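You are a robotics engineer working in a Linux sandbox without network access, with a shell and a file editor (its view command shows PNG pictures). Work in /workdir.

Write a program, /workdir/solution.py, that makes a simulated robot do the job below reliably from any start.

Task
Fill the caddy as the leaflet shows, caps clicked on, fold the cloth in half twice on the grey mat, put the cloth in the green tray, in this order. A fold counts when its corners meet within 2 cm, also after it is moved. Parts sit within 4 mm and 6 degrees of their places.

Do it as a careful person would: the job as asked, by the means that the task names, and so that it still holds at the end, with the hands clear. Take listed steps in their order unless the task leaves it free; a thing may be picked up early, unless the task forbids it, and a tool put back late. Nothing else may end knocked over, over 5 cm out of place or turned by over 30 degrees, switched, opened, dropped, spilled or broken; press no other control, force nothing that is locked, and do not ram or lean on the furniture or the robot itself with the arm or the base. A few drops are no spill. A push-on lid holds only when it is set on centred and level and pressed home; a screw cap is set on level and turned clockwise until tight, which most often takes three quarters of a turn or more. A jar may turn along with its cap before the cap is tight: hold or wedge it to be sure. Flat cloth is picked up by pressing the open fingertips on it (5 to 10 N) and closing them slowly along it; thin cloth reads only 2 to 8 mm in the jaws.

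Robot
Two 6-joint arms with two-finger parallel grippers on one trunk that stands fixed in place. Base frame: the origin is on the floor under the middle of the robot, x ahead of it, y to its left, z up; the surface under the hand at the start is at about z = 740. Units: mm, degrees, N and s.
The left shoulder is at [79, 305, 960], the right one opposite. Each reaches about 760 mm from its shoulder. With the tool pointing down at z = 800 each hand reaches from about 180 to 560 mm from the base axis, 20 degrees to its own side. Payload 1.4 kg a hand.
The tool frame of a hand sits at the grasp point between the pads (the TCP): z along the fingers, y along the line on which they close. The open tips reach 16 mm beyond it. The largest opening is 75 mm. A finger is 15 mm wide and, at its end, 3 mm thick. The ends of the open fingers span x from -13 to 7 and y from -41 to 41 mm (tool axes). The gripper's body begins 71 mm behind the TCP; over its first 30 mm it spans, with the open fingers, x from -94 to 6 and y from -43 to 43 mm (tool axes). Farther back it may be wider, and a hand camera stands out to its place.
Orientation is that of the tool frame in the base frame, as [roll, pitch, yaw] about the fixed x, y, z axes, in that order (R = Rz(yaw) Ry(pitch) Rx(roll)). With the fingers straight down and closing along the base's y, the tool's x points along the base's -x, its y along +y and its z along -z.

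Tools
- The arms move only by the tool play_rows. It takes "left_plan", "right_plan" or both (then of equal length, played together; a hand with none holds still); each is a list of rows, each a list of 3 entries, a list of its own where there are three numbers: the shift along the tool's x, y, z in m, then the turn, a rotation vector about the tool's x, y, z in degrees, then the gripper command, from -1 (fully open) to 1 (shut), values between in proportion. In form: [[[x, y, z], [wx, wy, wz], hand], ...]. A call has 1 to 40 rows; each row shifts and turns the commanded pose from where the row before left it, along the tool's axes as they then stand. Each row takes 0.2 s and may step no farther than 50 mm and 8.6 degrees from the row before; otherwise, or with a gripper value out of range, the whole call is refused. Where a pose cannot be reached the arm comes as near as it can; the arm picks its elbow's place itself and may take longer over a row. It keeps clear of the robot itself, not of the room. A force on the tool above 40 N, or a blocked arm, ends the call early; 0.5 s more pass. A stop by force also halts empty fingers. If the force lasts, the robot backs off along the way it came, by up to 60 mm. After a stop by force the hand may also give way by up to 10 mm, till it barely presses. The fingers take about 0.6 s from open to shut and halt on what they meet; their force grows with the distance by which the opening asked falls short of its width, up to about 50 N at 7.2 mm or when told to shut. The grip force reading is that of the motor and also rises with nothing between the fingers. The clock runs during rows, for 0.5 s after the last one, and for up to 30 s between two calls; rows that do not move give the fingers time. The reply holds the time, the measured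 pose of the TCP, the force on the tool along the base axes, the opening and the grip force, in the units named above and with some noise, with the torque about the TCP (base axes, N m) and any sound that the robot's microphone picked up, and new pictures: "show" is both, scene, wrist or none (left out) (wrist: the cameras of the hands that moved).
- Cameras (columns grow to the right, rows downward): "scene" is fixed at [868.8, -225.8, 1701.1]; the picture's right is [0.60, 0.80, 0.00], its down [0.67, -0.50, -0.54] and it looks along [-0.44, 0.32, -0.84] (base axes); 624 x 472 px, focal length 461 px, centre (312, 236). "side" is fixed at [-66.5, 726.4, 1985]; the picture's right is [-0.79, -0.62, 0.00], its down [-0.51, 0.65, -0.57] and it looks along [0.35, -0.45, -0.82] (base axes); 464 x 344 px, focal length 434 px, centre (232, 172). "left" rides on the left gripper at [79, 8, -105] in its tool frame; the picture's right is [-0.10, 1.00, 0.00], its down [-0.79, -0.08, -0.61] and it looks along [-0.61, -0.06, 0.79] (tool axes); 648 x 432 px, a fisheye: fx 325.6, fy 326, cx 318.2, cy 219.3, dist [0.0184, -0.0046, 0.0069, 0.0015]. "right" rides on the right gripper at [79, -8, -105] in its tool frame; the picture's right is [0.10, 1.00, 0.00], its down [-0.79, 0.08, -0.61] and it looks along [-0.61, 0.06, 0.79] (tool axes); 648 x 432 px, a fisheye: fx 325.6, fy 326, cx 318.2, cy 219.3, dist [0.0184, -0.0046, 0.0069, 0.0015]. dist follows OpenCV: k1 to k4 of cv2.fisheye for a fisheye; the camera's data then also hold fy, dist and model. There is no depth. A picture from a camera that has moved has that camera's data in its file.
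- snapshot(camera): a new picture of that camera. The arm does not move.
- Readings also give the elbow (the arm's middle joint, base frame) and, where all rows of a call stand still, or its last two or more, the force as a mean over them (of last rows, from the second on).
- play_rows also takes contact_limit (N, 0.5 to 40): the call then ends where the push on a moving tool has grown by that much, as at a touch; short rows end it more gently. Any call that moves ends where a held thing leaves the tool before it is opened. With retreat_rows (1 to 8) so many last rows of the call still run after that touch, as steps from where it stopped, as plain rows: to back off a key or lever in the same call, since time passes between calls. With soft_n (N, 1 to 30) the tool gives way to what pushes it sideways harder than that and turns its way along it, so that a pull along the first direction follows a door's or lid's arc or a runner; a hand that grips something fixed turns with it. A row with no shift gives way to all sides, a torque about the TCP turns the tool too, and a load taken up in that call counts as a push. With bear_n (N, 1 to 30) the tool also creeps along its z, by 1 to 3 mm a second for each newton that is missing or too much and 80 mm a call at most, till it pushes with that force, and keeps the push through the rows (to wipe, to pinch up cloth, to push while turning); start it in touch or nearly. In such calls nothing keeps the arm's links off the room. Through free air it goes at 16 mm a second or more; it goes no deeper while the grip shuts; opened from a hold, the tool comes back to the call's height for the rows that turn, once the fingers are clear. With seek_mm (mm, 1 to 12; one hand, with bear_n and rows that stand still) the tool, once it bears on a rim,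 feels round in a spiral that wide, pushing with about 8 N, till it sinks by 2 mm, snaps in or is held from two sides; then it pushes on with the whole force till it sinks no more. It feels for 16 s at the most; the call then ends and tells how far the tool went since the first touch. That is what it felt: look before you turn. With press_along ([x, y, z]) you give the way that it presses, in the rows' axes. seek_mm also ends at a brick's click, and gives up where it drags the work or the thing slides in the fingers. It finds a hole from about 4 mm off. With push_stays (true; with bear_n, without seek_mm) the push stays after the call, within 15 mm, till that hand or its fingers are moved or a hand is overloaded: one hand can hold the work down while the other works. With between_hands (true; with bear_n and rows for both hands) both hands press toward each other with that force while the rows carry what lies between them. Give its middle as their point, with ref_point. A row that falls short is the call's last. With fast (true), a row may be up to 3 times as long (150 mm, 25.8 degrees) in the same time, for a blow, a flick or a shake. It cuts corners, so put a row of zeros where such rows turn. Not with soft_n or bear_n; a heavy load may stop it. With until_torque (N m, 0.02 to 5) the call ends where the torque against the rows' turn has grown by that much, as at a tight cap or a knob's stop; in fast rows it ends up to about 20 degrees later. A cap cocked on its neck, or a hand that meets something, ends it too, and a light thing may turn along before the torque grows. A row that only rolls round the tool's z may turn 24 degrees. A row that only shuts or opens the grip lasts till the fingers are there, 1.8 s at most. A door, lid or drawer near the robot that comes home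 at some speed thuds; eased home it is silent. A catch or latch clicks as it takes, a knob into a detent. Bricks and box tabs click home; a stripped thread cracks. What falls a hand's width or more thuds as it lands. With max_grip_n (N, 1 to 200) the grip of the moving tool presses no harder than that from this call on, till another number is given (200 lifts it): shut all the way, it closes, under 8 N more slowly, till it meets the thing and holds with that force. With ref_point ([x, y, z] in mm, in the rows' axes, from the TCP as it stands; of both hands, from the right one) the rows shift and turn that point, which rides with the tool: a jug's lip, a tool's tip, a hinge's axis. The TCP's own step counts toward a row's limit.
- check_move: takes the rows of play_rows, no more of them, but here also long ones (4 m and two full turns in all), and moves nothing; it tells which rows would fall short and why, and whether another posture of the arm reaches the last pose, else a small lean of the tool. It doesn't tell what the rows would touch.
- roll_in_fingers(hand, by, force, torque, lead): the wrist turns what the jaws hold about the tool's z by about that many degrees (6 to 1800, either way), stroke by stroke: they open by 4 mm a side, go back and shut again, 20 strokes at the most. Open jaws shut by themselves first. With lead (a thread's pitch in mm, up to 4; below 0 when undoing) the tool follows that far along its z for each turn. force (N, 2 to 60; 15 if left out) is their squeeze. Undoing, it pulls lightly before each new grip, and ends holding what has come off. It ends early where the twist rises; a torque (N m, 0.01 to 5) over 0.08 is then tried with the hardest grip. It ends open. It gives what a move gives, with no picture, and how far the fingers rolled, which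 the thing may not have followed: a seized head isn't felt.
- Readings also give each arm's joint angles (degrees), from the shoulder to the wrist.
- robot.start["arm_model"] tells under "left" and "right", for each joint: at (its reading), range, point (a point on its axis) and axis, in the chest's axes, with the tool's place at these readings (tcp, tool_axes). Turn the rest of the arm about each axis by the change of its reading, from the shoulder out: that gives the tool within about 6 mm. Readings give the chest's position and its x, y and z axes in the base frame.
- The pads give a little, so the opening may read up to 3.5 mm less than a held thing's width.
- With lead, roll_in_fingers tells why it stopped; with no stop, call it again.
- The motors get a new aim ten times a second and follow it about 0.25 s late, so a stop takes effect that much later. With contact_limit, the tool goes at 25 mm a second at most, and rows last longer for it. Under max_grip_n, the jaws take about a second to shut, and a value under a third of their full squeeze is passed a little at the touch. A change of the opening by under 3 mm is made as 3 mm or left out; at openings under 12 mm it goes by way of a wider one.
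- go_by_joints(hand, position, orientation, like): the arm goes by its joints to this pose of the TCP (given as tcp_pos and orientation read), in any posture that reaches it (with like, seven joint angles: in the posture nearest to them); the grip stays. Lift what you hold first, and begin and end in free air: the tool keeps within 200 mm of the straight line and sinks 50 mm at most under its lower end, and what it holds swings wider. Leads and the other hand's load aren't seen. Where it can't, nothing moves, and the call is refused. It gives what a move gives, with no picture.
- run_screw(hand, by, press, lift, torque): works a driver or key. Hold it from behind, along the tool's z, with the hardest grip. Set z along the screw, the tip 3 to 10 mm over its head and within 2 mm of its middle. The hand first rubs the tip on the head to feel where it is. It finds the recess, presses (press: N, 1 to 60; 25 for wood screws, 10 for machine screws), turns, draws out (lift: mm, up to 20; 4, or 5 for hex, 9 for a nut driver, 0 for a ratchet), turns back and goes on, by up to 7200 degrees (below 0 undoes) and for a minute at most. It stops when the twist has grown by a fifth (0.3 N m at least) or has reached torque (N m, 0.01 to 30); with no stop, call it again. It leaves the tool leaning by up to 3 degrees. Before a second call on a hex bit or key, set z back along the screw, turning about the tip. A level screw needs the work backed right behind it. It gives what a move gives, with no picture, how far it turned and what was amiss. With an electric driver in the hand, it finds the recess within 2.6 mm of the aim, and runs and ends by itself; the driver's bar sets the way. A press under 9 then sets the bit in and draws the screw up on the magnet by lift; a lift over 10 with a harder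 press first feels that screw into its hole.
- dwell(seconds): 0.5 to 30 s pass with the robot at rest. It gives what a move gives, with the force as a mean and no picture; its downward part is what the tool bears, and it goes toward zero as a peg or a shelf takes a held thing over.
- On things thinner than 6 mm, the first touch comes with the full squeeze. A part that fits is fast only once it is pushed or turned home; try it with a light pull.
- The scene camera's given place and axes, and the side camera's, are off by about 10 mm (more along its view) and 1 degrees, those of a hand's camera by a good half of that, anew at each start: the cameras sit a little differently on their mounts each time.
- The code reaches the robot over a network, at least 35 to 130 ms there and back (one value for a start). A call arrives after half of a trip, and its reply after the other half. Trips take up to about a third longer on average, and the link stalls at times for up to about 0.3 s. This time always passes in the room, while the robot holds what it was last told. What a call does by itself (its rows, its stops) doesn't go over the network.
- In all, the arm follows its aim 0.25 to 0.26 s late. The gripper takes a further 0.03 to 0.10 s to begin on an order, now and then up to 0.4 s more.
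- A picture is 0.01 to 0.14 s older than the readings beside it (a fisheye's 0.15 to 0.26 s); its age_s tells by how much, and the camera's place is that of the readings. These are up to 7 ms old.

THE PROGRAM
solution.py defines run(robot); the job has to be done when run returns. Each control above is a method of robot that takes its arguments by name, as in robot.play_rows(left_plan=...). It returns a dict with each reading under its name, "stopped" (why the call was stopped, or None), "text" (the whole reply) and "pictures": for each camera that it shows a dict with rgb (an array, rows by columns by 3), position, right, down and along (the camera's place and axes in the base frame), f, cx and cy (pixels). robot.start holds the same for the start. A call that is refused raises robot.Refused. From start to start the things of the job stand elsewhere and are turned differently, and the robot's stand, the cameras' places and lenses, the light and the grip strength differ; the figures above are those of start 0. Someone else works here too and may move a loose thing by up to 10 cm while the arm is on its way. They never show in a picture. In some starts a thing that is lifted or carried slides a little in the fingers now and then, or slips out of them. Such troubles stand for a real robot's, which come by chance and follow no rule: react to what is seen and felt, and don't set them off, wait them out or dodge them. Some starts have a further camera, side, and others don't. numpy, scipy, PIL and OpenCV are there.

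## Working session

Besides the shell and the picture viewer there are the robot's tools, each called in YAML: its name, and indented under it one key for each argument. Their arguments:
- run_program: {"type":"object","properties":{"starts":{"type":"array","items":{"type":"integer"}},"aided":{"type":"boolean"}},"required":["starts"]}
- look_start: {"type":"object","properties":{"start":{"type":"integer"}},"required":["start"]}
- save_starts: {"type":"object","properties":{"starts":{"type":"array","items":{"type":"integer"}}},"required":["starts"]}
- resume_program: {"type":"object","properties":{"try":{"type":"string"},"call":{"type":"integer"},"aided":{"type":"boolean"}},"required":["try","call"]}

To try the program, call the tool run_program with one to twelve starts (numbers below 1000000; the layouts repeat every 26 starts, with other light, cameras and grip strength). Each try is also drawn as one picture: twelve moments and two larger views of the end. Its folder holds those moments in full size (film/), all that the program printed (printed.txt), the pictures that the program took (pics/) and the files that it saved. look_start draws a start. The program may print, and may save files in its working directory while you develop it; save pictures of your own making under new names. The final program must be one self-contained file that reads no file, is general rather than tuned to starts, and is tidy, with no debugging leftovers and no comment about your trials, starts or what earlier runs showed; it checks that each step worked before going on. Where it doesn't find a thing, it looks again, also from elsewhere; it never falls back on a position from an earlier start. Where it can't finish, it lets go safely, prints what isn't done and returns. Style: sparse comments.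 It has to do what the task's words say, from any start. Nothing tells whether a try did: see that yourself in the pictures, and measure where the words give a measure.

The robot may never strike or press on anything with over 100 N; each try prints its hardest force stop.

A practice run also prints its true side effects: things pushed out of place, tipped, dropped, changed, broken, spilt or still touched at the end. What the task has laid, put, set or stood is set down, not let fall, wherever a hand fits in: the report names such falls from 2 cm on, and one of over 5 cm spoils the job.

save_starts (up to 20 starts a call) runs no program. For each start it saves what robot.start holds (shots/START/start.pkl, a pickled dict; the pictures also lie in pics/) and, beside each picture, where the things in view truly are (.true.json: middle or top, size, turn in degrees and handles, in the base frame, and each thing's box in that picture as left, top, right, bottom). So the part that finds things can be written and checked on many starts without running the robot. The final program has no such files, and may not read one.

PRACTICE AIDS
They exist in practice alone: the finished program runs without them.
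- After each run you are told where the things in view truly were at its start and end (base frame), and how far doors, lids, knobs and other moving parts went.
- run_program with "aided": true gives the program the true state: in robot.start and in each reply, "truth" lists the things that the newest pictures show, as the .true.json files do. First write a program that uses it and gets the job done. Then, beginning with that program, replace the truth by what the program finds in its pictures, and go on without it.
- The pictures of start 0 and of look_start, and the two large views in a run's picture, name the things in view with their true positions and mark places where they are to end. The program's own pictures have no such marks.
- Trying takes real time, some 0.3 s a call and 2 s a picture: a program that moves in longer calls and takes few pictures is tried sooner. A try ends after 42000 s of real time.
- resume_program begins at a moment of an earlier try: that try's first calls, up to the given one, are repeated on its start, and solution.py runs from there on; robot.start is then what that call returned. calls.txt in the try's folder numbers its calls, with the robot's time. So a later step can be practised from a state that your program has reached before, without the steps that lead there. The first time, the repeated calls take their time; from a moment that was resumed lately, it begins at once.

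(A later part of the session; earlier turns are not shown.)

View /workdir/runs/158_start59/film.png

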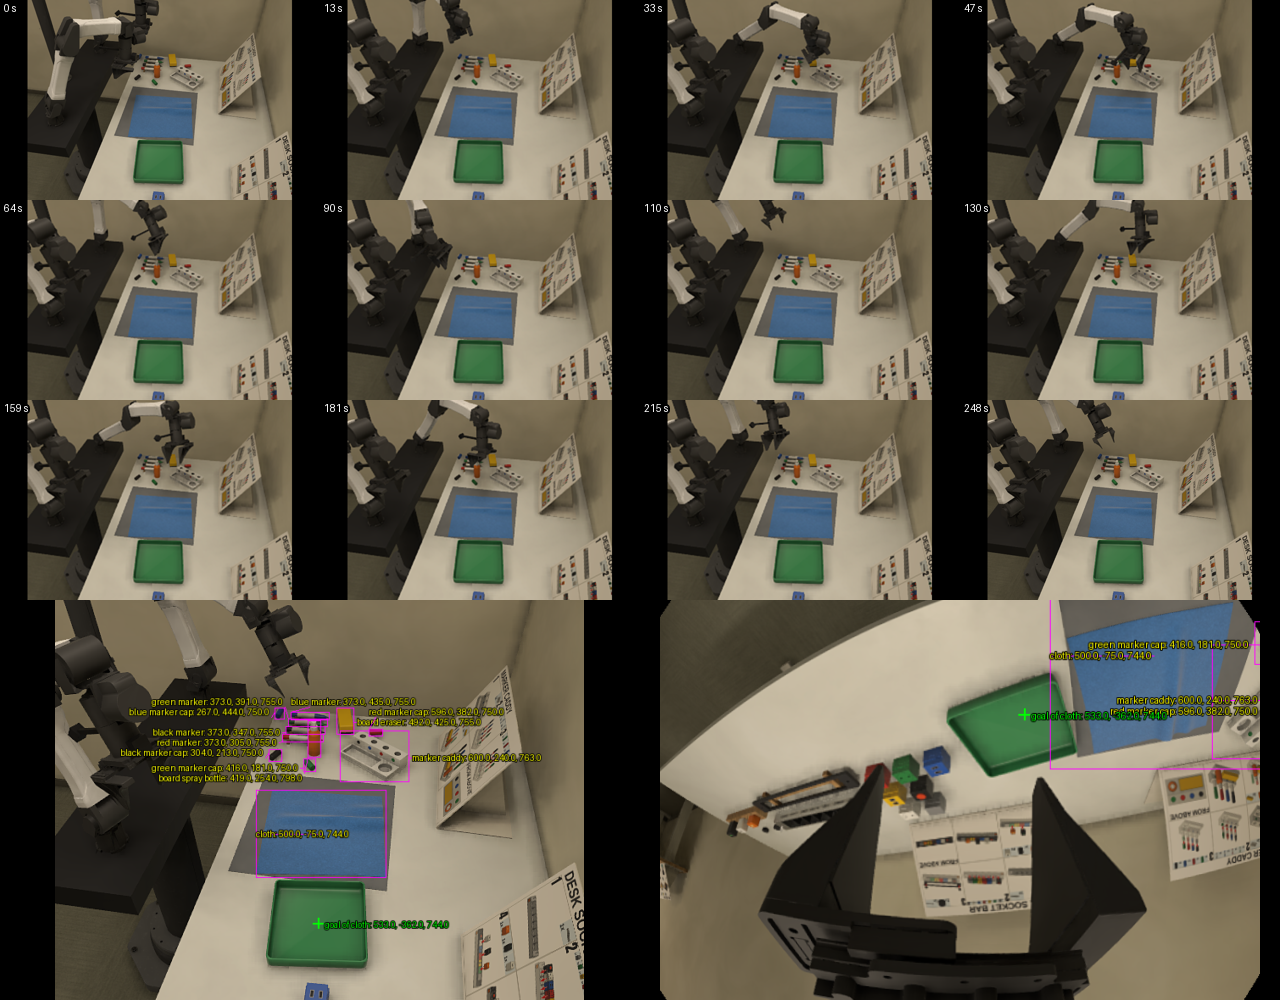

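```bash
cd /workdir && cat > t91.py <<'E'
from off import *
import lib
lib.log=print;lib.K=lambda n,d:d
def tour_views(run,side='left'):
    d=f'/workdir/runs/{run}';L=[(n,r) for n,name,kw,r in load(d+'/log.pkl') if name!='start' and side in r['pictures']]
    f=sorted(glob.glob(f'{d}/pics/*_{side}.png'),key=lambda f:int(f.split('/')[-1].split('_')[0]));f=f[len(f)-len(L):]
    arm=Arm(side,start_of(d));V=[]
    for (n,r),g in zip(L,f):
        arm.read(r);V.append(View(arm,cv2.imread(g)[...,::-1].copy()))
    return arm,V
if __name__=='__main__':
    arm,V=tour_views('158_start59');print(len(V))
    V=V[:18]
    c=Calibration(arm,V)
    try: print(c.solve().p)
    except Stuck as e: print(e, np.median(c.miss), hasattr(c,'mat_miss') and np.sum(np.abs(c.mat_miss)<1))
    print(arm.lens.cast,[v.white() for v in V[:4]])
    im,_=ortho(V,120,950,-650,500,2)
    cv2.imwrite('tmp/a.png',np.vstack([np.hstack([im,np.zeros((im.shape[0],1296-im.shape[1],3),np.uint8)]),np.hstack([V[0].rgb[...,::-1],V[7].rgb[...,::-1]])]))
E
python3 t91.py; cat src/d_view.py | head -110
```

```text
66
the pictures do not fit together 0.3149975407457888 11
[1.08 1.02 0.89] [array([64., 60., 53.], dtype=float32), array([55., 51., 44.], dtype=float32), array([61., 57., 50.], dtype=float32), array([66., 62., 54.], dtype=float32)]
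class Lens:
    """A hand's fisheye camera."""

    def __init__(self, picture):
        self.K = np.array([picture['f'], picture['fy'], picture['cx'], picture['cy']], float)
        self.dist = np.r_[np.array(picture['dist'], float)[::-1], 1.]
        self.size = picture['rgb'].shape[:2]
        self.cast = np.ones(3, np.float32)

    def pixels(self, X):
        r = np.maximum(np.hypot(X[..., 0], X[..., 1]), 1e-9)
        angle = np.minimum(np.arctan2(r, X[..., 2]), 1.6)
        return self.K[2:] + self.K[:2] * X[..., :2] * (angle * np.polyval(self.dist, angle ** 2) / r)[..., None]

    def rays(self, uv):
        xy = (uv - self.K[2:]) / self.K[:2]
        angle = bent = np.maximum(norm(xy), 1e-9)
        for _ in range(6):
            angle = bent / np.polyval(self.dist, angle ** 2)
        return np.concatenate([xy * (np.sin(angle) / bent)[..., None], np.cos(angle)[..., None]], -1)


def sample(image, uv):
    flat_ = uv.reshape(-1, 2).astype(np.float32)
    padded = np.r_[flat_, np.zeros((-len(flat_) % 512 + 512, 2), np.float32)].reshape(-1, 512, 2)
    values = cv2.remap(image, padded, None, cv2.INTER_LINEAR)
    return values.reshape((-1,) + image.shape[2:])[:len(flat_)].reshape(uv.shape[:-1] + image.shape[2:])


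class View:
    """A picture from a hand's camera, with the arm's state when it was taken."""

    def __init__(self, arm, rgb):
        self.arm, self.lens, self.rgb = arm, arm.lens, rgb
        self.q, self.opening = arm.q.copy(), arm.opening
        self.update()

    def update(self):
        self.tool = self.arm.tool(self.q)
        self.pose = self.tool * self.arm.mount

    def pixels(self, points):
        return self.lens.pixels((points - self.pose.p) @ self.pose.R)

    def ground(self, uv, z):
        ray = self.lens.rays(np.asarray(uv, float)) @ self.pose.R.T
        return self.pose.p + ray * ((z - self.pose.p[2]) / np.minimum(ray[..., 2:], -1e-3))

    @cached_property
    def clear(self):
        """The pixels that the hand leaves free."""
        covered = np.zeros(self.lens.size, np.uint8)
        body = np.concatenate([along([[x, -60, -68], [x, 60, -68]], 10) for x in (10, -94)])
        for part in [finger_points(self.opening, sign, 4) for sign in (-1, 1)] + [body]:
            uv = self.lens.pixels(self.arm.mount.inv().carry(part))
            cv2.fillConvexPoly(covered, cv2.convexHull(np.round(uv).astype(np.int32)), 1)
        v, u = np.indices(covered.shape)
        covered[(np.hypot(u - self.lens.K[2], v - self.lens.K[3]) > 350) | (v > 395)] = 1
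        return 1 - cv2.dilate(covered, np.ones((9, 9), np.uint8), borderValue=1)

    def sees(self, points):
        return sample(self.clear, self.pixels(points)) > 0

    def white(self):
        """The colour of the brightest part of the table in view."""
        grid = np.stack(np.meshgrid(np.arange(0, self.lens.size[1], 4), np.arange(0, self.lens.size[0], 4)), -1)
        spots = self.ground(grid, TABLE)
        values = self.rgb[::4, ::4][(self.clear[::4, ::4] > 0) & (norm(spots - self.pose.p) < 900)].astype(np.float32)
        if len(values) < 100:
            return 180 * self.lens.cast
        level = (values / self.lens.cast).min(1)
        return np.median(values[level >= np.percentile(level, 85)], 0)

    @cached_property
    def colour(self):
        """The picture scaled so that the table is about 1, 1, 1."""
        level = np.clip((self.white() / self.lens.cast).max(), 110, 255)
        return (self.rgb / (self.lens.cast * level)).astype(np.float32)

    @cached_property
    def dullness(self):
        """Low on all that is dark or coloured."""
        return cv2.GaussianBlur(self.colour ** 1.5, (0, 0), .6).min(2)

    def edges(self, outline, reach):
        """Looks for each point of an outline (point, tangent, way to the brighter side) across the edge."""
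        points = outline[:, 0]
        uv = self.pixels(points)
        tangent = unit(self.pixels(points + .1 * outline[:, 1]) - uv)
        normal = tangent[:, ::-1] * [1, -1]
        normal *= np.sign(np.sum(normal * (self.pixels(points + .1 * outline[:, 2]) - uv), 1))[:, None]
        steps = np.arange(-reach - 1.5, reach + 1.6, .5)
        lines = uv[:, None] + steps[:, None] * normal[:, None]
        profile = sum(sample(self.dullness, lines + k * tangent[:, None]) for k in (-1, 0, 1)) / 3
        free = sample(self.clear, lines)
        slope = (profile[:, 4:] - profile[:, :-4]) * free[:, 4:] * free[:, :-4]
        rows = np.arange(len(uv))
        peaks = (slope[:, 1:-1] >= slope[:, 2:]) & (slope[:, 1:-1] > slope[:, :-2])
        best = 1 + (peaks * slope[:, 1:-1] / (1 + (steps[3:-3] / reach) ** 2)).argmax(1)
        before, top, after = (slope[rows, best + k] for k in (-1, 0, 1))
        offset = steps[best + 2] + .5 * np.clip((after - before) / np.maximum(4 * top - 2 * before - 2 * after, 1e-6), -.5, .5)
        return uv + offset[:, None] * normal, normal, top * peaks[rows, best - 1] / (profile[rows, best + 4] + .3)


def rim(corners, step, bright=1.):
    """Outline of a level, anticlockwise polygon; brighter outside, or inside."""
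    corners = np.asarray(corners, float)
    parts = []
    for a, b in zip(corners, np.roll(corners, -1, 0)):
        n = max(int(norm(b - a) / step), 1)
```

View /workdir/tmp/a.png

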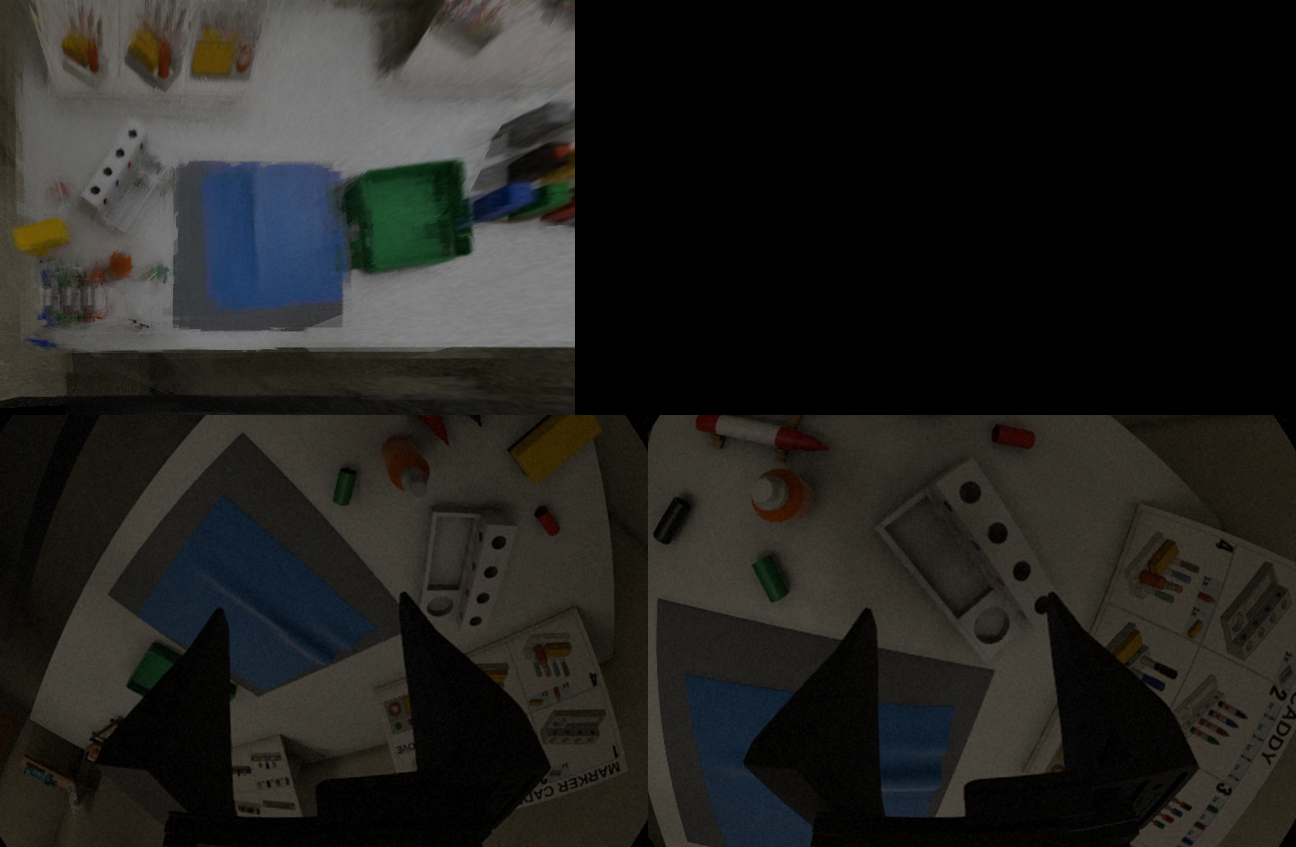

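```bash
cd /workdir && cat > t92.py <<'E'
import cv2,glob,numpy as np,re
seen={}
for f in glob.glob('runs/*_start*/pics/000_left.png')+glob.glob('shots/*/pics/000_left.png'):
    s=int(re.findall(r'(?:start|shots/)(\d+)',f)[0]);seen[s]=f
def st(f):
    im=cv2.imread(f)
    if im is None: return (0,0,0,0,0)
    g=im.astype(np.float32);m=g.min(2);w=np.percentile(m,95)
    n=g[...,1]-cv2.GaussianBlur(g[...,1],(0,0),1.5);k=(m>.8*w)
    c=np.median(g[k],0)
    gy=cv2.GaussianBlur(g[...,1],(0,0),.7);a=np.hypot(*np.gradient(gy));b=np.hypot(*np.gradient(cv2.GaussianBlur(gy,(0,0),1.5)));e=b>np.percentile(b,99.5)
    return w,100*1.48*np.median(abs(n[k]))/w,c[2]/c[0],100*np.mean(im.max(2)>=254),np.median(a[e]/b[e])
R=[]
for s,f in sorted(seen.items()):
    for c in('left','right','scene'): R.append((s,c,*st(f.replace('left',c))))
print(len(seen))
for cams in (('left','right'),('scene',)):
  for i,name in enumerate(('white','noise%','r/b','sat%','sharp')):
    Q=sorted([r for r in R if r[1] in cams],key=lambda r:r[2+i]);print(name,'med %.2f'%Q[len(Q)//2][2+i],'|',*['%d%s:%.2f'%(r[0],r[1][0],r[2+i]) for r in Q[:6]],'...',*['%d%s:%.2f'%(r[0],r[1][0],r[2+i]) for r in Q[-6:]])
E
python3 t92.py; grep -n "rgb\|\.cast" src/*.py | grep -v "# dev" | cut -c1-220
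```

```text
55
white med 154.00 | 59l:53.00 50l:113.00 8l:119.00 15l:124.00 47l:127.00 70l:127.00 ... 48r:201.00 52r:201.00 32r:209.00 44l:212.00 54r:212.00 12r:220.00
noise% med 1.19 | 12r:0.45 4r:0.45 52r:0.47 10r:0.51 44r:0.52 19r:0.52 ... 1l:2.03 0l:2.05 38l:2.07 8l:2.08 47l:2.13 59l:4.24
r/b med 1.17 | 38r:1.03 60r:1.05 12r:1.06 52r:1.07 51l:1.08 48r:1.08 ... 63l:1.27 13r:1.29 54l:1.30 7l:1.30 17l:1.31 18l:1.33
sat% med 0.00 | 0l:0.00 0r:0.00 1l:0.00 1r:0.00 2l:0.00 2r:0.00 ... 41r:0.00 12r:0.00 54r:0.01 12l:0.53 44l:1.08 32r:1.47
sharp med 1.57 | 3r:1.37 70r:1.39 33r:1.40 16l:1.41 12l:1.41 38l:1.41 ... 58r:1.70 14r:1.71 46r:1.71 35l:1.74 41r:1.74 57r:1.77
white med 151.00 | 8s:130.00 70s:130.00 15s:131.00 62s:134.00 38s:137.00 63s:137.00 ... 7s:178.00 52s:183.00 29s:193.00 12s:199.00 41s:203.00 48s:213.00
noise% med 1.08 | 9s:0.53 1s:0.58 17s:0.61 21s:0.62 48s:0.64 22s:0.66 ... 57s:1.56 70s:1.78 40s:1.81 56s:1.87 13s:2.16 15s:2.39
r/b med 1.17 | 23s:1.03 48s:1.04 33s:1.04 52s:1.05 60s:1.06 3s:1.07 ... 50s:1.24 59s:1.27 8s:1.28 32s:1.28 49s:1.31 13s:1.33
sat% med 0.00 | 0s:0.00 1s:0.00 2s:0.00 3s:0.00 4s:0.00 5s:0.00 ... 52s:0.05 32s:0.38 29s:0.48 41s:0.54 12s:0.56 48s:0.69
sharp med 1.80 | 7s:1.64 12s:1.65 58s:1.65 32s:1.66 54s:1.66 40s:1.67 ... 43s:1.91 52s:1.94 50s:1.95 45s:1.97 33s:1.97 63s:2.00
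src/d_view.py:7:        self.size = picture['rgb'].shape[:2]
src/d_view.py:8:        self.cast = np.ones(3, np.float32)
src/d_view.py:33:    def __init__(self, arm, rgb):
src/d_view.py:34:        self.arm, self.lens, self.rgb = arm, arm.lens, rgb
src/d_view.py:68:        values = self.rgb[::4, ::4][(self.clear[::4, ::4] > 0) & (norm(spots - self.pose.p) < 900)].astype(np.float32)
src/d_view.py:70:            return 180 * self.lens.cast
src/d_view.py:71:        level = (values / self.lens.cast).min(1)
src/d_view.py:77:        level = np.clip((self.white() / self.lens.cast).max(), 110, 255)
src/d_view.py:78:        return (self.rgb / (self.lens.cast * level)).astype(np.float32)
src/e_calib.py:6:        keys, look = sift.detectAndCompute(cv2.cvtColor(view.rgb, cv2.COLOR_RGB2GRAY), cv2.erode(view.clear, np.ones((9, 9))))
src/e_calib.py:136:        self.arm.lens.cast = np.median(whites / whites.mean(1, keepdims=True), 0).astype(np.float32)
src/g_motion.py:102:        return View(arm, reply['pictures'][arm.side]['rgb'])
src/h_survey.py:3:    red, green, blue = np.moveaxis(picture['rgb'].astype(float), -1, 0)
```

save_starts:
  starts: [1000,1001,1002,1003,1004,1005,1006,1007,1008,1009,1010,1011,1012,1013,1014,1015,1016,1017,1018,1019]

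```text
shots/1000: start.pkl, pics/000_scene.true.json, pics/000_right.true.json, pics/000_left.true.json, pics/000_side.true.json
shots/1001: start.pkl, pics/000_scene.true.json, pics/000_right.true.json, pics/000_left.true.json, pics/000_side.true.json
shots/1002: start.pkl, pics/000_scene.true.json, pics/000_right.true.json, pics/000_left.true.json, pics/000_side.true.json
shots/1003: start.pkl, pics/000_scene.true.json, pics/000_right.true.json, pics/000_left.true.json, pics/000_side.true.json
shots/1004: start.pkl, pics/000_scene.true.json, pics/000_right.true.json, pics/000_left.true.json, pics/000_side.true.json
shots/1005: start.pkl, pics/000_scene.true.json, pics/000_right.true.json, pics/000_left.true.json, pics/000_side.true.json
shots/1006: start.pkl, pics/000_scene.true.json, pics/000_right.true.json, pics/000_left.true.json, pics/000_side.true.json
shots/1007: start.pkl, pics/000_scene.true.json, pics/000_right.true.json, pics/000_left.true.json, pics/000_side.true.json
shots/1008: start.pkl, pics/000_scene.true.json, pics/000_right.true.json, pics/000_left.true.json, pics/000_side.true.json
shots/1009: start.pkl, pics/000_scene.true.json, pics/000_right.true.json, pics/000_left.true.json, pics/000_side.true.json
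shots/1010: start.pkl, pics/000_scene.true.json, pics/000_right.true.json, pics/000_left.true.json, pics/000_side.true.json
shots/1011: start.pkl, pics/000_scene.true.json, pics/000_right.true.json, pics/000_left.true.json, pics/000_side.true.json
shots/1012: start.pkl, pics/000_scene.true.json, pics/000_right.true.json, pics/000_left.true.json, pics/000_side.true.json
shots/1013: start.pkl, pics/000_scene.true.json, pics/000_right.true.json, pics/000_left.true.json, pics/000_side.true.json
shots/1014: start.pkl, pics/000_scene.true.json, pics/000_right.true.json, pics/000_left.true.json, pics/000_side.true.json
shots/1015: start.pkl, pics/000_scene.true.json, pics/000_right.true.json, pics/000_left.true.json, pics/000_side.true.json
shots/1016: start.pkl, pics/000_scene.true.json, pics/000_right.true.json, pics/000_left.true.json, pics/000_side.true.json
shots/1017: start.pkl, pics/000_scene.true.json, pics/000_right.true.json, pics/000_left.true.json, pics/000_side.true.json
shots/1018: start.pkl, pics/000_scene.true.json, pics/000_right.true.json, pics/000_left.true.json, pics/000_side.true.json
shots/1019: start.pkl, pics/000_scene.true.json, pics/000_right.true.json, pics/000_left.true.json, pics/000_side.true.json
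```

```bash
cd /workdir; df -h . | tail -1; du -sh runs shots; python3 t92.py
```

```text
/dev/vda        252G   36G   47G  44% /
32G	runs
198M	shots
75
white med 157.00 | 59l:53.00 50l:113.00 8l:119.00 15l:124.00 1011l:126.00 47l:127.00 ... 52r:201.00 32r:209.00 44l:212.00 54r:212.00 12r:220.00 1005r:231.00
noise% med 1.13 | 12r:0.45 4r:0.45 52r:0.47 1004r:0.48 1017r:0.49 10r:0.51 ... 0l:2.05 38l:2.07 8l:2.08 47l:2.13 1015l:2.48 59l:4.24
r/b med 1.17 | 1018l:1.01 1018r:1.01 1012r:1.01 1008r:1.02 38r:1.03 1012l:1.03 ... 13r:1.29 54l:1.30 1007r:1.30 7l:1.30 17l:1.31 18l:1.33
sat% med 0.00 | 0l:0.00 0r:0.00 1l:0.00 1r:0.00 2l:0.00 2r:0.00 ... 12r:0.00 54r:0.01 12l:0.53 44l:1.08 32r:1.47 1005r:7.48
sharp med 1.58 | 3r:1.37 70r:1.39 33r:1.40 16l:1.41 12l:1.41 38l:1.41 ... 58r:1.70 14r:1.71 46r:1.71 35l:1.74 41r:1.74 57r:1.77
white med 154.00 | 8s:130.00 70s:130.00 15s:131.00 1000s:131.00 62s:134.00 38s:137.00 ... 1005s:184.00 1012s:186.00 29s:193.00 12s:199.00 41s:203.00 48s:213.00
noise% med 1.02 | 1012s:0.50 9s:0.53 1s:0.58 1002s:0.59 17s:0.61 21s:0.62 ... 1018s:1.80 40s:1.81 56s:1.87 1008s:1.97 13s:2.16 15s:2.39
r/b med 1.17 | 1018s:0.97 1012s:1.00 1017s:1.01 23s:1.03 48s:1.04 33s:1.04 ... 1003s:1.25 59s:1.27 8s:1.28 32s:1.28 49s:1.31 13s:1.33
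sat% med 0.00 | 0s:0.00 1s:0.00 2s:0.00 3s:0.00 4s:0.00 5s:0.00 ... 1005s:0.29 32s:0.38 29s:0.48 41s:0.54 12s:0.56 48s:0.69
sharp med 1.80 | 7s:1.64 12s:1.65 58s:1.65 32s:1.66 54s:1.66 40s:1.67 ... 52s:1.94 50s:1.95 45s:1.97 33s:1.97 63s:2.00 1005s:2.01
```

save_starts:
  starts: [1020,1021,1022,1023,1024,1025,1026,1027,1028,1029,1030,1031,1032,1033,1034,1035,1036,1037,1038,1039]

```text
shots/1020: start.pkl, pics/000_scene.true.json, pics/000_right.true.json, pics/000_left.true.json, pics/000_side.true.json
shots/1021: start.pkl, pics/000_scene.true.json, pics/000_right.true.json, pics/000_left.true.json, pics/000_side.true.json
shots/1022: start.pkl, pics/000_scene.true.json, pics/000_right.true.json, pics/000_left.true.json, pics/000_side.true.json
shots/1023: start.pkl, pics/000_scene.true.json, pics/000_right.true.json, pics/000_left.true.json, pics/000_side.true.json
shots/1024: start.pkl, pics/000_scene.true.json, pics/000_right.true.json, pics/000_left.true.json, pics/000_side.true.json
shots/1025: start.pkl, pics/000_scene.true.json, pics/000_right.true.json, pics/000_left.true.json, pics/000_side.true.json
shots/1026: start.pkl, pics/000_scene.true.json, pics/000_right.true.json, pics/000_left.true.json, pics/000_side.true.json
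shots/1027: start.pkl, pics/000_scene.true.json, pics/000_right.true.json, pics/000_left.true.json, pics/000_side.true.json
shots/1028: start.pkl, pics/000_scene.true.json, pics/000_right.true.json, pics/000_left.true.json, pics/000_side.true.json
shots/1029: start.pkl, pics/000_scene.true.json, pics/000_right.true.json, pics/000_left.true.json, pics/000_side.true.json
shots/1030: start.pkl, pics/000_scene.true.json, pics/000_right.true.json, pics/000_left.true.json, pics/000_side.true.json
shots/1031: start.pkl, pics/000_scene.true.json, pics/000_right.true.json, pics/000_left.true.json, pics/000_side.true.json
shots/1032: start.pkl, pics/000_scene.true.json, pics/000_right.true.json, pics/000_left.true.json, pics/000_side.true.json
shots/1033: start.pkl, pics/000_scene.true.json, pics/000_right.true.json, pics/000_left.true.json, pics/000_side.true.json
shots/1034: start.pkl, pics/000_scene.true.json, pics/000_right.true.json, pics/000_left.true.json, pics/000_side.true.json
shots/1035: start.pkl, pics/000_scene.true.json, pics/000_right.true.json, pics/000_left.true.json, pics/000_side.true.json
shots/1036: start.pkl, pics/000_scene.true.json, pics/000_right.true.json, pics/000_left.true.json, pics/000_side.true.json
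shots/1037: start.pkl, pics/000_scene.true.json, pics/000_right.true.json, pics/000_left.true.json, pics/000_side.true.json
shots/1038: start.pkl, pics/000_scene.true.json, pics/000_right.true.json, pics/000_left.true.json, pics/000_side.true.json
shots/1039: start.pkl, pics/000_scene.true.json, pics/000_right.true.json, pics/000_left.true.json, pics/000_side.true.json
```

save_starts:
  starts: [1040,1041,1042,1043,1044,1045,1046,1047,1048,1049,1050,1051,1052,1053,1054,1055,1056,1057,1058,1059]

```text
shots/1040: start.pkl, pics/000_scene.true.json, pics/000_right.true.json, pics/000_left.true.json, pics/000_side.true.json
shots/1041: start.pkl, pics/000_scene.true.json, pics/000_right.true.json, pics/000_left.true.json, pics/000_side.true.json
shots/1042: start.pkl, pics/000_scene.true.json, pics/000_right.true.json, pics/000_left.true.json, pics/000_side.true.json
shots/1043: start.pkl, pics/000_scene.true.json, pics/000_right.true.json, pics/000_left.true.json, pics/000_side.true.json
shots/1044: start.pkl, pics/000_scene.true.json, pics/000_right.true.json, pics/000_left.true.json, pics/000_side.true.json
shots/1045: start.pkl, pics/000_scene.true.json, pics/000_right.true.json, pics/000_left.true.json, pics/000_side.true.json
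shots/1046: start.pkl, pics/000_scene.true.json, pics/000_right.true.json, pics/000_left.true.json, pics/000_side.true.json
shots/1047: start.pkl, pics/000_scene.true.json, pics/000_right.true.json, pics/000_left.true.json, pics/000_side.true.json
shots/1048: start.pkl, pics/000_scene.true.json, pics/000_right.true.json, pics/000_left.true.json, pics/000_side.true.json
shots/1049: start.pkl, pics/000_scene.true.json, pics/000_right.true.json, pics/000_left.true.json, pics/000_side.true.json
shots/1050: start.pkl, pics/000_scene.true.json, pics/000_right.true.json, pics/000_left.true.json, pics/000_side.true.json
shots/1051: start.pkl, pics/000_scene.true.json, pics/000_right.true.json, pics/000_left.true.json, pics/000_side.true.json
shots/1052: start.pkl, pics/000_scene.true.json, pics/000_right.true.json, pics/000_left.true.json, pics/000_side.true.json
shots/1053: start.pkl, pics/000_scene.true.json, pics/000_right.true.json, pics/000_left.true.json, pics/000_side.true.json
shots/1054: start.pkl, pics/000_scene.true.json, pics/000_right.true.json, pics/000_left.true.json, pics/000_side.true.json
shots/1055: start.pkl, pics/000_scene.true.json, pics/000_right.true.json, pics/000_left.true.json, pics/000_side.true.json
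shots/1056: start.pkl, pics/000_scene.true.json, pics/000_right.true.json, pics/000_left.true.json, pics/000_side.true.json
shots/1057: start.pkl, pics/000_scene.true.json, pics/000_right.true.json, pics/000_left.true.json, pics/000_side.true.json
shots/1058: start.pkl, pics/000_scene.true.json, pics/000_right.true.json, pics/000_left.true.json, pics/000_side.true.json
shots/1059: start.pkl, pics/000_scene.true.json, pics/000_right.true.json, pics/000_left.true.json, pics/000_side.true.json
```

save_starts:
  starts: [1060,1061,1062,1063,1064,1065,1066,1067,1068,1069,1070,1071,1072,1073,1074,1075,1076,1077,1078,1079]

```text
shots/1060: start.pkl, pics/000_scene.true.json, pics/000_right.true.json, pics/000_left.true.json, pics/000_side.true.json
shots/1061: start.pkl, pics/000_scene.true.json, pics/000_right.true.json, pics/000_left.true.json, pics/000_side.true.json
shots/1062: start.pkl, pics/000_scene.true.json, pics/000_right.true.json, pics/000_left.true.json, pics/000_side.true.json
shots/1063: start.pkl, pics/000_scene.true.json, pics/000_right.true.json, pics/000_left.true.json, pics/000_side.true.json
shots/1064: start.pkl, pics/000_scene.true.json, pics/000_right.true.json, pics/000_left.true.json, pics/000_side.true.json
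shots/1065: start.pkl, pics/000_scene.true.json, pics/000_right.true.json, pics/000_left.true.json, pics/000_side.true.json
shots/1066: start.pkl, pics/000_scene.true.json, pics/000_right.true.json, pics/000_left.true.json, pics/000_side.true.json
shots/1067: start.pkl, pics/000_scene.true.json, pics/000_right.true.json, pics/000_left.true.json, pics/000_side.true.json
shots/1068: start.pkl, pics/000_scene.true.json, pics/000_right.true.json, pics/000_left.true.json, pics/000_side.true.json
shots/1069: start.pkl, pics/000_scene.true.json, pics/000_right.true.json, pics/000_left.true.json, pics/000_side.true.json
shots/1070: start.pkl, pics/000_scene.true.json, pics/000_right.true.json, pics/000_left.true.json, pics/000_side.true.json
shots/1071: start.pkl, pics/000_scene.true.json, pics/000_right.true.json, pics/000_left.true.json, pics/000_side.true.json
shots/1072: start.pkl, pics/000_scene.true.json, pics/000_right.true.json, pics/000_left.true.json, pics/000_side.true.json
shots/1073: start.pkl, pics/000_scene.true.json, pics/000_right.true.json, pics/000_left.true.json, pics/000_side.true.json
shots/1074: start.pkl, pics/000_scene.true.json, pics/000_right.true.json, pics/000_left.true.json, pics/000_side.true.json
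shots/1075: start.pkl, pics/000_scene.true.json, pics/000_right.true.json, pics/000_left.true.json, pics/000_side.true.json
shots/1076: start.pkl, pics/000_scene.true.json, pics/000_right.true.json, pics/000_left.true.json, pics/000_side.true.json
shots/1077: start.pkl, pics/000_scene.true.json, pics/000_right.true.json, pics/000_left.true.json, pics/000_side.true.json
shots/1078: start.pkl, pics/000_scene.true.json, pics/000_right.true.json, pics/000_left.true.json, pics/000_side.true.json
shots/1079: start.pkl, pics/000_scene.true.json, pics/000_right.true.json, pics/000_left.true.json, pics/000_side.true.json
```

```bash
cd /workdir; python3 t92.py
```

```text
135
white med 158.00 | 59l:53.00 50l:113.00 8l:119.00 15l:124.00 1067l:125.00 1077l:125.00 ... 1076l:214.00 1037r:216.00 12r:220.00 1005r:231.00 1025l:232.00 1060r:238.00
noise% med 1.07 | 1060r:0.39 1040r:0.44 12r:0.45 1024r:0.45 4r:0.45 1075r:0.46 ... 1054l:2.25 1023l:2.34 1015l:2.48 1078l:2.49 1067l:2.54 59l:4.24
r/b med 1.17 | 1018l:1.01 1018r:1.01 1063r:1.01 1037r:1.01 1012r:1.01 1063l:1.02 ... 1025r:1.30 1045l:1.31 17l:1.31 1069r:1.31 1041r:1.32 18l:1.33
sat% med 0.00 | 0l:0.00 0r:0.00 1l:0.00 1r:0.00 2l:0.00 2r:0.00 ... 44l:1.08 1076l:1.10 32r:1.47 1040r:3.88 1005r:7.48 1025l:10.60
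sharp med 1.58 | 3r:1.37 1048l:1.39 70r:1.39 1069l:1.40 33r:1.40 16l:1.41 ... 1056r:1.73 1043r:1.73 1057l:1.74 35l:1.74 41r:1.74 57r:1.77
white med 154.00 | 1047s:116.00 1021s:129.00 8s:130.00 70s:130.00 15s:131.00 1000s:131.00 ... 12s:199.00 41s:203.00 1060s:209.00 48s:213.00 1037s:214.00 1076s:217.00
noise% med 1.02 | 1037s:0.48 1076s:0.49 1012s:0.50 1025s:0.50 1046s:0.51 1064s:0.52 ... 56s:1.87 1008s:1.97 1074s:2.05 1033s:2.07 13s:2.16 15s:2.39
r/b med 1.18 | 1018s:0.97 1012s:1.00 1017s:1.01 1076s:1.02 23s:1.03 48s:1.04 ... 8s:1.28 32s:1.28 1071s:1.29 49s:1.31 13s:1.33 1021s:1.36
sat% med 0.00 | 0s:0.00 1s:0.00 2s:0.00 3s:0.00 4s:0.00 5s:0.00 ... 1076s:0.46 1061s:0.48 29s:0.48 41s:0.54 12s:0.56 48s:0.69
sharp med 1.82 | 1076s:1.63 7s:1.64 1045s:1.65 12s:1.65 58s:1.65 32s:1.66 ... 1060s:1.99 63s:2.00 1005s:2.01 1059s:2.02 1077s:2.07 1051s:2.12
```

```bash
cd /workdir && cat > /tmp/e.py <<'E'
from ed import *
sub('d_view',"self.cast = np.ones(3, np.float32)","self.white = np.full(3, 170, np.float32)")
sub('d_view',"return 180 * self.lens.cast","return self.lens.white")
sub('d_view',"level = (values / self.lens.cast).min(1)","level = (values / self.lens.white).min(1)")
sub('d_view',"""        level = np.clip((self.white() / self.lens.cast).max(), 110, 255)
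        return (self.rgb / (self.lens.cast * level)).astype(np.float32)""","""        level = max((self.white() / self.lens.white).max(), .65)
        return (self.rgb / (self.lens.white * level)).astype(np.float32)""")
sub('e_calib',"""        whites = np.array([view.white() for view in self.views])
        self.arm.lens.cast = np.median(whites / whites.mean(1, keepdims=True), 0).astype(np.float32)
""","""        whites = np.array([view.white() for view in self.views])
        self.arm.lens.white = np.median(whites / whites.mean(1, keepdims=True), 0) * np.median(whites.mean(1))
""")
sub('h_survey',"""    red, green, blue = np.moveaxis(picture['rgb'].astype(float), -1, 0)""","""    red, green, blue = np.moveaxis(picture['rgb'] / np.percentile(picture['rgb'].min(2), 95), -1, 0)""")
sub('h_survey',"(blue > 50)","(blue > .33)")
E
cat ed.py; PYTHONPATH=. python3 /tmp/e.py; grep -n "cast" dev/*.py src/*.py *.sh build.py | cut -c1-200; cat dev/cgo.py
```

```text
def sub(f,a,b):
    f='/workdir/'+f;s=open(f).read();assert s.count(a)==1,(f,a,s.count(a));open(f,'w').write(s.replace(a,b))
def block(f,start,end,new):
    f='/workdir/'+f;s=open(f).read();i=s.index(start);j=s.index(end,i) if end else len(s);open(f,'w').write(s[:i]+new+s[j:])
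src/b_shapes.py:18:        shape = np.broadcast_shapes(self.p.shape[:-1], self.R.shape[:-2])
src/b_shapes.py:19:        return Pose(np.broadcast_to(self.p, shape + (3,))[index], np.broadcast_to(self.R, shape + (3, 3))[index])
src/b_shapes.py:109:    return np.concatenate([centres, np.broadcast_to(balls[:, 3:], centres.shape[:-1] + (1,))], -1)
src/c_arm.py:76:        radii = np.broadcast_to(np.array([48., 38, 36, 36, 44, 44, 42])[:, None], centres.shape[:-1] + (1,))
src/d_view.py:8:        self.cast = np.ones(3, np.float32)
src/d_view.py:70:            return 180 * self.lens.cast
src/d_view.py:71:        level = (values / self.lens.cast).min(1)
src/d_view.py:77:        level = np.clip((self.white() / self.lens.cast).max(), 110, 255)
src/d_view.py:78:        return (self.rgb / (self.lens.cast * level)).astype(np.float32)
src/d_view.py:112:        parts.append(np.stack(np.broadcast_arrays(points, unit(b - a), bright * np.cross(unit(b - a), UP)), 1))
src/e_calib.py:136:        self.arm.lens.cast = np.median(whites / whites.mean(1, keepdims=True), 0).astype(np.float32)
src/f_things.py:18:    return np.stack(np.broadcast_arrays(points, tangent, one + other, one, other), -2).reshape(-1, 5, 3)
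src/f_things.py:36:            edges.append(painted(np.stack(np.broadcast_arrays(points, tangent, away), 1)))
def run(robot):
    robot = Rec(robot); t0 = time.time(); S = os.getcwd().split('start')[-1].split('_')[0]; f = '/workdir/tmp/cal/%s.pkl' % S
    try:
        pick_variant(); THICK.update(K('thick', {})); PRESS.update(K('press', {}))
        if robot.start['clock'] > 1: b = restore(Folder, robot); b.__dict__.setdefault('snaps', 0)
        elif os.path.exists(f):
            b = Folder.__new__(Folder); b.__dict__.update(undump(f, robot)); b.__dict__.setdefault('snaps', 0)
            for a in b.arms: a.lead[:] = 0; a.grip = -1.; a.read(robot.start); a.order = a.q.copy()
            b.park(b.right); b.park(b.left)
        else: b = Folder(robot); b.calibrate(); dump(b.__dict__, f)
        if not b.things:
            b.furnish()
            if b.bottle.pose.p[1] < b.mat.p[1] + 275 or S == "5": b.find(b.caddy); b.place(b.bottle); b.park(b.left); b.park(b.right); log('CLEARED')
        b.fixtures[0] = box(-2000, 2000, -2000, 2000, 0, TABLE + 22); stage = getattr(b, 'stage', 0)
        for k, name in enumerate(K('steps', ['fold_once', 'fold_again', 'stow'])):
            if k < stage: continue
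            getattr(b, name)(); b.park(b.left); b.park(b.right); b.shot(name); b.tell(name.upper()); b.stage = k + 1; checkpoint(b, name.replace('_', '-'))
    except Stuck as e: log('STUCK', e, *[f.name for f in traceback.extract_tb(e.__traceback__)][2:])
    except Exception: print(traceback.format_exc()[-300:]); log(traceback.format_exc())
    print('calls', robot.n, 'real %.0f' % (time.time() - t0))Traceback (most recent call last):
  File "/tmp/e.py", line 2, in <module>
    sub('d_view',"self.cast = np.ones(3, np.float32)","self.white = np.full(3, 170, np.float32)")
    ~~~^^^^^^^^^^^^^^^^^^^^^^^^^^^^^^^^^^^^^^^^^^^^^^^^^^^^^^^^^^^^^^^^^^^^^^^^^^^^^^^^^^^^^^^^^^
  File "/workdir/ed.py", line 2, in sub
    f='/workdir/'+f;s=open(f).read();assert s.count(a)==1,(f,a,s.count(a));open(f,'w').write(s.replace(a,b))
                      ~~~~^^^
FileNotFoundError: [Errno 2] No such file or directory: '/workdir/d_view'
```

```bash
cd /workdir && cat src/l_pinch.py
```

```text
TIP = np.array([.75, 0, 16])
LEANS = range(-30, 61, 3)
HELD = 1.1
THICK = {1: 1.5, 2: 2.6, 4: 3.3}
PRESS = {1: (2, 8), 2: (1.5, 3.5), 4: (3.5, 10)}


def fingertip(R):
    """The lowest point of the shut fingers, in the tool's axes."""
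    return TIP + np.multiply.outer(np.clip(R[..., 2, 0] / .1, -1, 1), [-6.25, 0, 0])


def slant(tool):
    return float(np.degrees(np.arccos(-tool.R[2, 2])))


def persist(move, *args, **options):
    """Goes on with a move during which the cloth may leave the fingers."""
    for _ in range(3):
        with suppress(Slipped):
            return move(*args, **options)


def level(spot, z=MAT):
    return np.r_[spot[:2], z]


def cloth_corner(views, rough, one, other, z, radius=40.):
    """Where the cloth's edges that face the two directions meet near a spot; None if that is out of sight."""
    grid = Map(rough[0] - 2 * radius, rough[0] + 2 * radius, rough[1] - 2 * radius, rough[1] + 2 * radius, 1.)
    layers = tint(grid.layers(views, z), 'cloth')
    blue = cv2.morphologyEx(np.uint8(cv2.GaussianBlur(np.float32(consensus(layers)), (0, 0), .8) > .5), cv2.MORPH_OPEN, np.ones((3, 3), np.uint8))
    _, labels, stats, _ = cv2.connectedComponentsWithStats(blue)
    if stats[1:, 4].max(initial=0) < 500:
        return None
    points = grid.spots(z)[labels == 1 + stats[1:, 4].argmax()]
    tip = points[(points @ (one + other)).argmax()]
    near = points[norm(points - tip) < 20] - tip
    corner = tip + one * np.percentile(near @ one, 99.5) + other * np.percentile(near @ other, 99.5)
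    unseen = np.isnan(layers).all(0)[norm(grid.xy - corner[:2]) < 5]
    return None if unseen.any() or norm((corner - rough)[:2]) > radius else level(corner)


def top_corner(view, rough, out, radius):
    """The tip of the pack's top layer near a corner that points a way, by the shade along its edges; None if it is not seen."""
    grid = Map(-80, 25, -80, 25, .5)
    spots = rough + grid.spots(8) @ rot(2, 45 - bearing(out))
    colour, seen = sample(view.colour, view.pixels(spots)), view.sees(spots)
    shade, blue = np.log(colour.sum(-1) + .05), cv2.GaussianBlur(np.float32(tint(colour, 'cloth')), (0, 0), 1.5)
    offsets = Map(-36, 36.1, -36, 36.1, .5).xy
    smear = lambda image, weight: cv2.filter2D(np.float32(image), -1, np.float32(share(weight)))

    def edge(across, along):
        band = lambda image, at: smear(image, np.exp(-((across - at) / .8) ** 2 - (along / 4) ** 2))
        step = band(shade, -1.2) - band(shade, 1.2) - .3 * (band(shade, -4) - band(shade, 4))
        on_cloth = band(blue, 2.5) ** 2
        sure = (np.clip((step - .012) / .04, 0, 1) * on_cloth + .45 * (1 - on_cloth)) * band(blue, -2) ** 2 * (band(seen, 0) > .99)
        return smear(sure, np.exp(-(across / .6) ** 2 + along / 25) * (along < 0))

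    one, other = (np.max([edge(*np.moveaxis(axes @ rot(2, angle)[:2, :2], -1, 0)) for angle in range(-21, 22, 3)], 0) for axes in (offsets, offsets[..., ::-1]))
    score = (2 * np.sqrt(np.abs(one * other)) - .003 * grid.xy.sum(-1)) * (norm(grid.xy + radius / 4) < radius)
    return level(spots.reshape(-1, 3)[score.argmax()], rough[2]) if score.max() > .6 else None


def blueness(view, spots):
    """The share of the spots in sight that have the cloth's colour."""
    seen = view.sees(spots)
    return float(np.sum(tint(sample(view.colour, view.pixels(spots)), 'cloth') * seen) / max(seen.sum(), 1))


class Pincher(Filler):
    """Picks up, carries and smooths cloth."""

    def tip(self, arm):
        return (arm.tool() * Pose(TIP)).p

    def off_mat(self, spot):
        return np.abs(self.mat.inv().carry(spot[None])[0, :2]).max() - MAT_HALF

    def ground(self, spot):
        return MAT if self.off_mat(spot) < 4 else TABLE

    def posture(self, arm, spot, way, facing, leans=LEANS, pitch=0., width=40., also=(), twists=(0,), apart=True, skip=(), lean=0.):
        """A pose that brings the fingertips to a spot, closing along the way, tilted and twisted as little as reach and room allow.

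        The same axes must also serve at the given shifts from the spot."""
        leaned, pitched, twisted = np.array(list(product(leans, range(-39, 64, 3), twists)), float).T
        R = turn(np.outer(twisted, UP)) @ turn(np.outer(-leaned, np.cross(UP, way))) @ aim(bearing(way) + 90 * facing, pitched)
        tools = Pose(spot - R @ TIP + 6.25 * np.abs(R[:, 2, :1]) * UP, R)
        cost = (leaned - lean) ** 2 + .4 * (pitched - pitch) ** 2 + .5 * twisted ** 2 + (twisted / 6.5) ** 4
        joints = [arm.joints(tools.shifted(shift)) for shift in [0 * UP, *also]]
        good = np.nonzero(np.all([slack(q) >= 4 for q in joints], 0))[0]
        good = good[np.argsort(cost[good])][:800]
        for q in joints * bool(len(good)):
            balls = arm.balls(q[good], width)
            height = np.where(balls[..., 3] > 0, balls[..., 2] - balls[..., 3] - MAT - 15, np.inf).min(-1)
            room = np.minimum(gap(self.obstacles(arm, skip)[1:], balls, 15), height + 5)
            if apart:
                room = np.minimum(room, gap(self.other(arm).solids(), balls, 55) - 40)
            cost[good] += np.where(room > 4, 3 * (15 - room) ** 2, np.inf)
        if np.isinf(cost[good].min(initial=np.inf)):
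            raise Stuck('the cloth is out of reach')
        return tools[good[cost[good].argmin()]]

    def carry(self, vias, step=15., width=None, free=True):
        """Takes each arm straight from pose to pose, all in step, while the fingers may open to a width."""
        paths, last = {arm: [] for arm in vias}, {arm: arm.tool() for arm in vias}
        for goals in zip(*vias.values()):
            n = int(max(max(norm(goal.p - last[arm].p) / step, norm(turn_of(last[arm].R.T @ goal.R)) / 5) for arm, goal in zip(vias, goals))) + 1
            for arm, goal in zip(vias, goals):
                path = arm.joints(last[arm].toward(goal, np.arange(n + 1) / n))
                good = np.nonzero(slack(path) > -3)[0]
                if not len(good):
                    raise Stuck('the cloth is out of reach')
                paths[arm] += list(resample(path[good], np.interp(np.arange(1, n + 1), good, np.arange(len(good)))))
                last[arm] = goal
        if width is None:
            self.follow({arm: np.array(path) for arm, path in paths.items()}, free)
        else:
            self.play({arm: arm.orders(path) for arm, path in paths.items()}, [arm.grip] + [jaw(opening) for opening in np.linspace(max(arm.opening, 13), width, len(paths[arm]) - 1)])

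    def touch(self, arm, tool, force, point=None):
        """Lowers the fingertips to a pose and presses with them."""
        point = fingertip(tool.R) if point is None else point
        self.carry({arm: [tool.shifted(12 * UP)]}, 20)
        self.settle(arm, tool.p + tool.R @ point + 10 * UP, point, 1.2)
        self.nudge(arm, -11 * UP, point, free=False)
        self.play({arm: np.linspace(arm.order, self.bearing_on(arm, force, point), 4)[1:]})

    def sideways(self, arm, shift):
        """The change of the motor orders that shifts the fingertips a little."""
        return np.r_[np.linalg.solve(arm.levers(fingertip(arm.tool().R))[:, :3], shift), 0, 0, 0]

    def astride(self, arm, edge, way, facing, depth, layers):
        """The pose and opening with one fingertip outside an edge, clear of the mat's rim, and the other so deep on the cloth."""
        out = min(range(6, 23, 4), key=lambda out: -4 < self.off_mat(edge - out * way) < 10)
        outer, inner, width = self.ground(edge - out * way), self.ground(edge + depth * way) + THICK[layers], depth + out
        spot = level(edge + way * (depth - out) / 2, (outer + inner) / 2)
        tool = self.posture(arm, spot, way, facing, [np.degrees((inner - outer) / width)], width=width, also=[40 * UP, way * width / 2])
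        return tool.shifted(level(tool.R[:, 0], 0) * np.clip(25 * tool.R[2, 0], K('side', -9), 4.5)), width

    def rise(self, arm, height=35.):
        goal = self.tip(arm) + height * UP
        for _ in range(3):
            with suppress(Halted):
                return self.nudge(arm, goal - self.tip(arm), TIP, 3)

    def hover(self, arm, tool, width):
        self.grip(arm, width, max_grip_n=200)
        self.travel(arm, arm.joints(tool.shifted(40 * UP)))

    def watch(self, arm, spot, offset=200 * UP):
        """A picture of a spot from about so far off, past the open fingers."""
        draw = lambda low, high: self.chance.uniform(low, high, 4000)
        R = turn(np.degrees(np.arccos(unit(offset)[2])) * unit(np.cross(UP, offset))) @ aim(draw(-180, 180), draw(-40, 5), draw(-22, 22))
        offsets = -norm(offset) * R @ SIGHT
        q = arm.joints(Pose(spot + offsets - R @ arm.mount.p, R))
        cost, good = norm((q - arm.q) * EFFORT) / 6 + norm(offsets - offset), np.nonzero(slack(q) > 5)[0]
        good = good[np.argsort(cost[good])][:300]
        if len(good):
            balls = arm.balls(q[good], OPEN)
            good = good[(gap(self.obstacles(arm), balls) > 12) & (gap(self.other(arm).solids(), balls, 50) > 40)]
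        if not len(good):
            raise Stuck('no camera can be brought over the cloth')
        self.travel(arm, q[good[0]])
        self.grip(arm, OPEN)
        return self.look(arm)

    def drag(self, goals):
        """Slides fingertips that bear on the cloth."""
        for _ in range(3):
            misses = {arm: level(goal - self.tip(arm), 0) for arm, goal in goals.items()}
            orders = {arm: arm.order + np.outer([.33, .67, 1], self.sideways(arm, miss)) for arm, miss in misses.items() if norm(miss) > 2.5}
            if orders:
                self.play(orders)

    def pat(self, arm, spot, out, force=3.5, shift=0 * UP):
        """Presses the shut fingers on the cloth, and slides its top layer along."""
        tool = self.posture(arm, spot, np.cross(UP, out), -1, [0], 8, 0, [40 * UP, shift], (0, -8, 8, -16, 16))
        self.hover(arm, tool, 0)
        self.touch(arm, tool, -force * UP)
        self.drag({arm: self.tip(arm) + shift})
        self.relax(arm)
        self.rise(arm)

    def scoop(self, arm, tool, way, layers):
        """The inner finger holds the cloth down while the outer one sweeps the edge up against it; tells whether that caught it.

        The hand's lean keeps the outer finger on the ground, also up the mat's edge."""
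        self.touch(arm, tool, PRESS[layers] @ np.array([way, -UP]))
        self.fingers(arm, way)  # dev
        widths, tool = np.r_[np.linspace(arm.opening, 13, int(arm.opening / 5)), 0, 0, 0], arm.tool()
        pin = self.tip(arm) + way * arm.opening / 2
        drops = [self.ground(pin) + THICK[layers] - self.ground(pin - (width - 6 * (width < widths[0])) * way) for width in widths]
        leans = np.degrees(drops / np.maximum(widths, 16) - drops[0] / widths[0]).clip(max=90 * (layers > 1 or drops[0] > THICK[1] + 1))
        tools = Pose(pin - np.outer(widths / 2, way), turn(np.outer(leans, np.cross(way, UP))) @ tool.R) * Pose(-TIP)
        changes = arm.joints(tools) - arm.joints(tool)
        if not np.isfinite(changes).all():
            changes = np.outer((widths[0] - widths) / 2, self.sideways(arm, way))
        with suppress(Slipped):
            self.play({arm: arm.order + changes[1:]}, [arm.grip] + [jaw(width) for width in widths[1:-1]])
        self.fingers(arm, way)  # dev
        return self.clinch(arm)

    def straddle(self, arm, tool, force):
        """Both fingers slide over the ground and gather what lies between them; tells whether they hold it."""
        self.touch(arm, tool, -7 * UP)
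        self.play({arm: np.linspace(arm.order, self.bearing_on(arm, -force * UP, fingertip(tool.R)), 3)[1:]})
        self.fingers(arm, tool.R[:, 1])  # dev
        widths = np.r_[np.linspace(arm.opening, 13, int(arm.opening / 6))[1:], 0, 0]
        with suppress(Slipped):
            self.play({arm: [arm.order] * len(widths)}, [jaw(width) for width in widths])
        self.fingers(arm, tool.R[:, 1])  # dev
        return self.clinch(arm)

    def clinch(self, arm):
        """Sees that the fingers are shut, and stops pressing down; tells whether they hold cloth."""
        if arm.opening > 5:
            self.grip(arm, 0)
        arm.grasp = self.tip(arm)
        with suppress(Slipped):
            self.relax(arm)
        return HELD < arm.opening < 9
```

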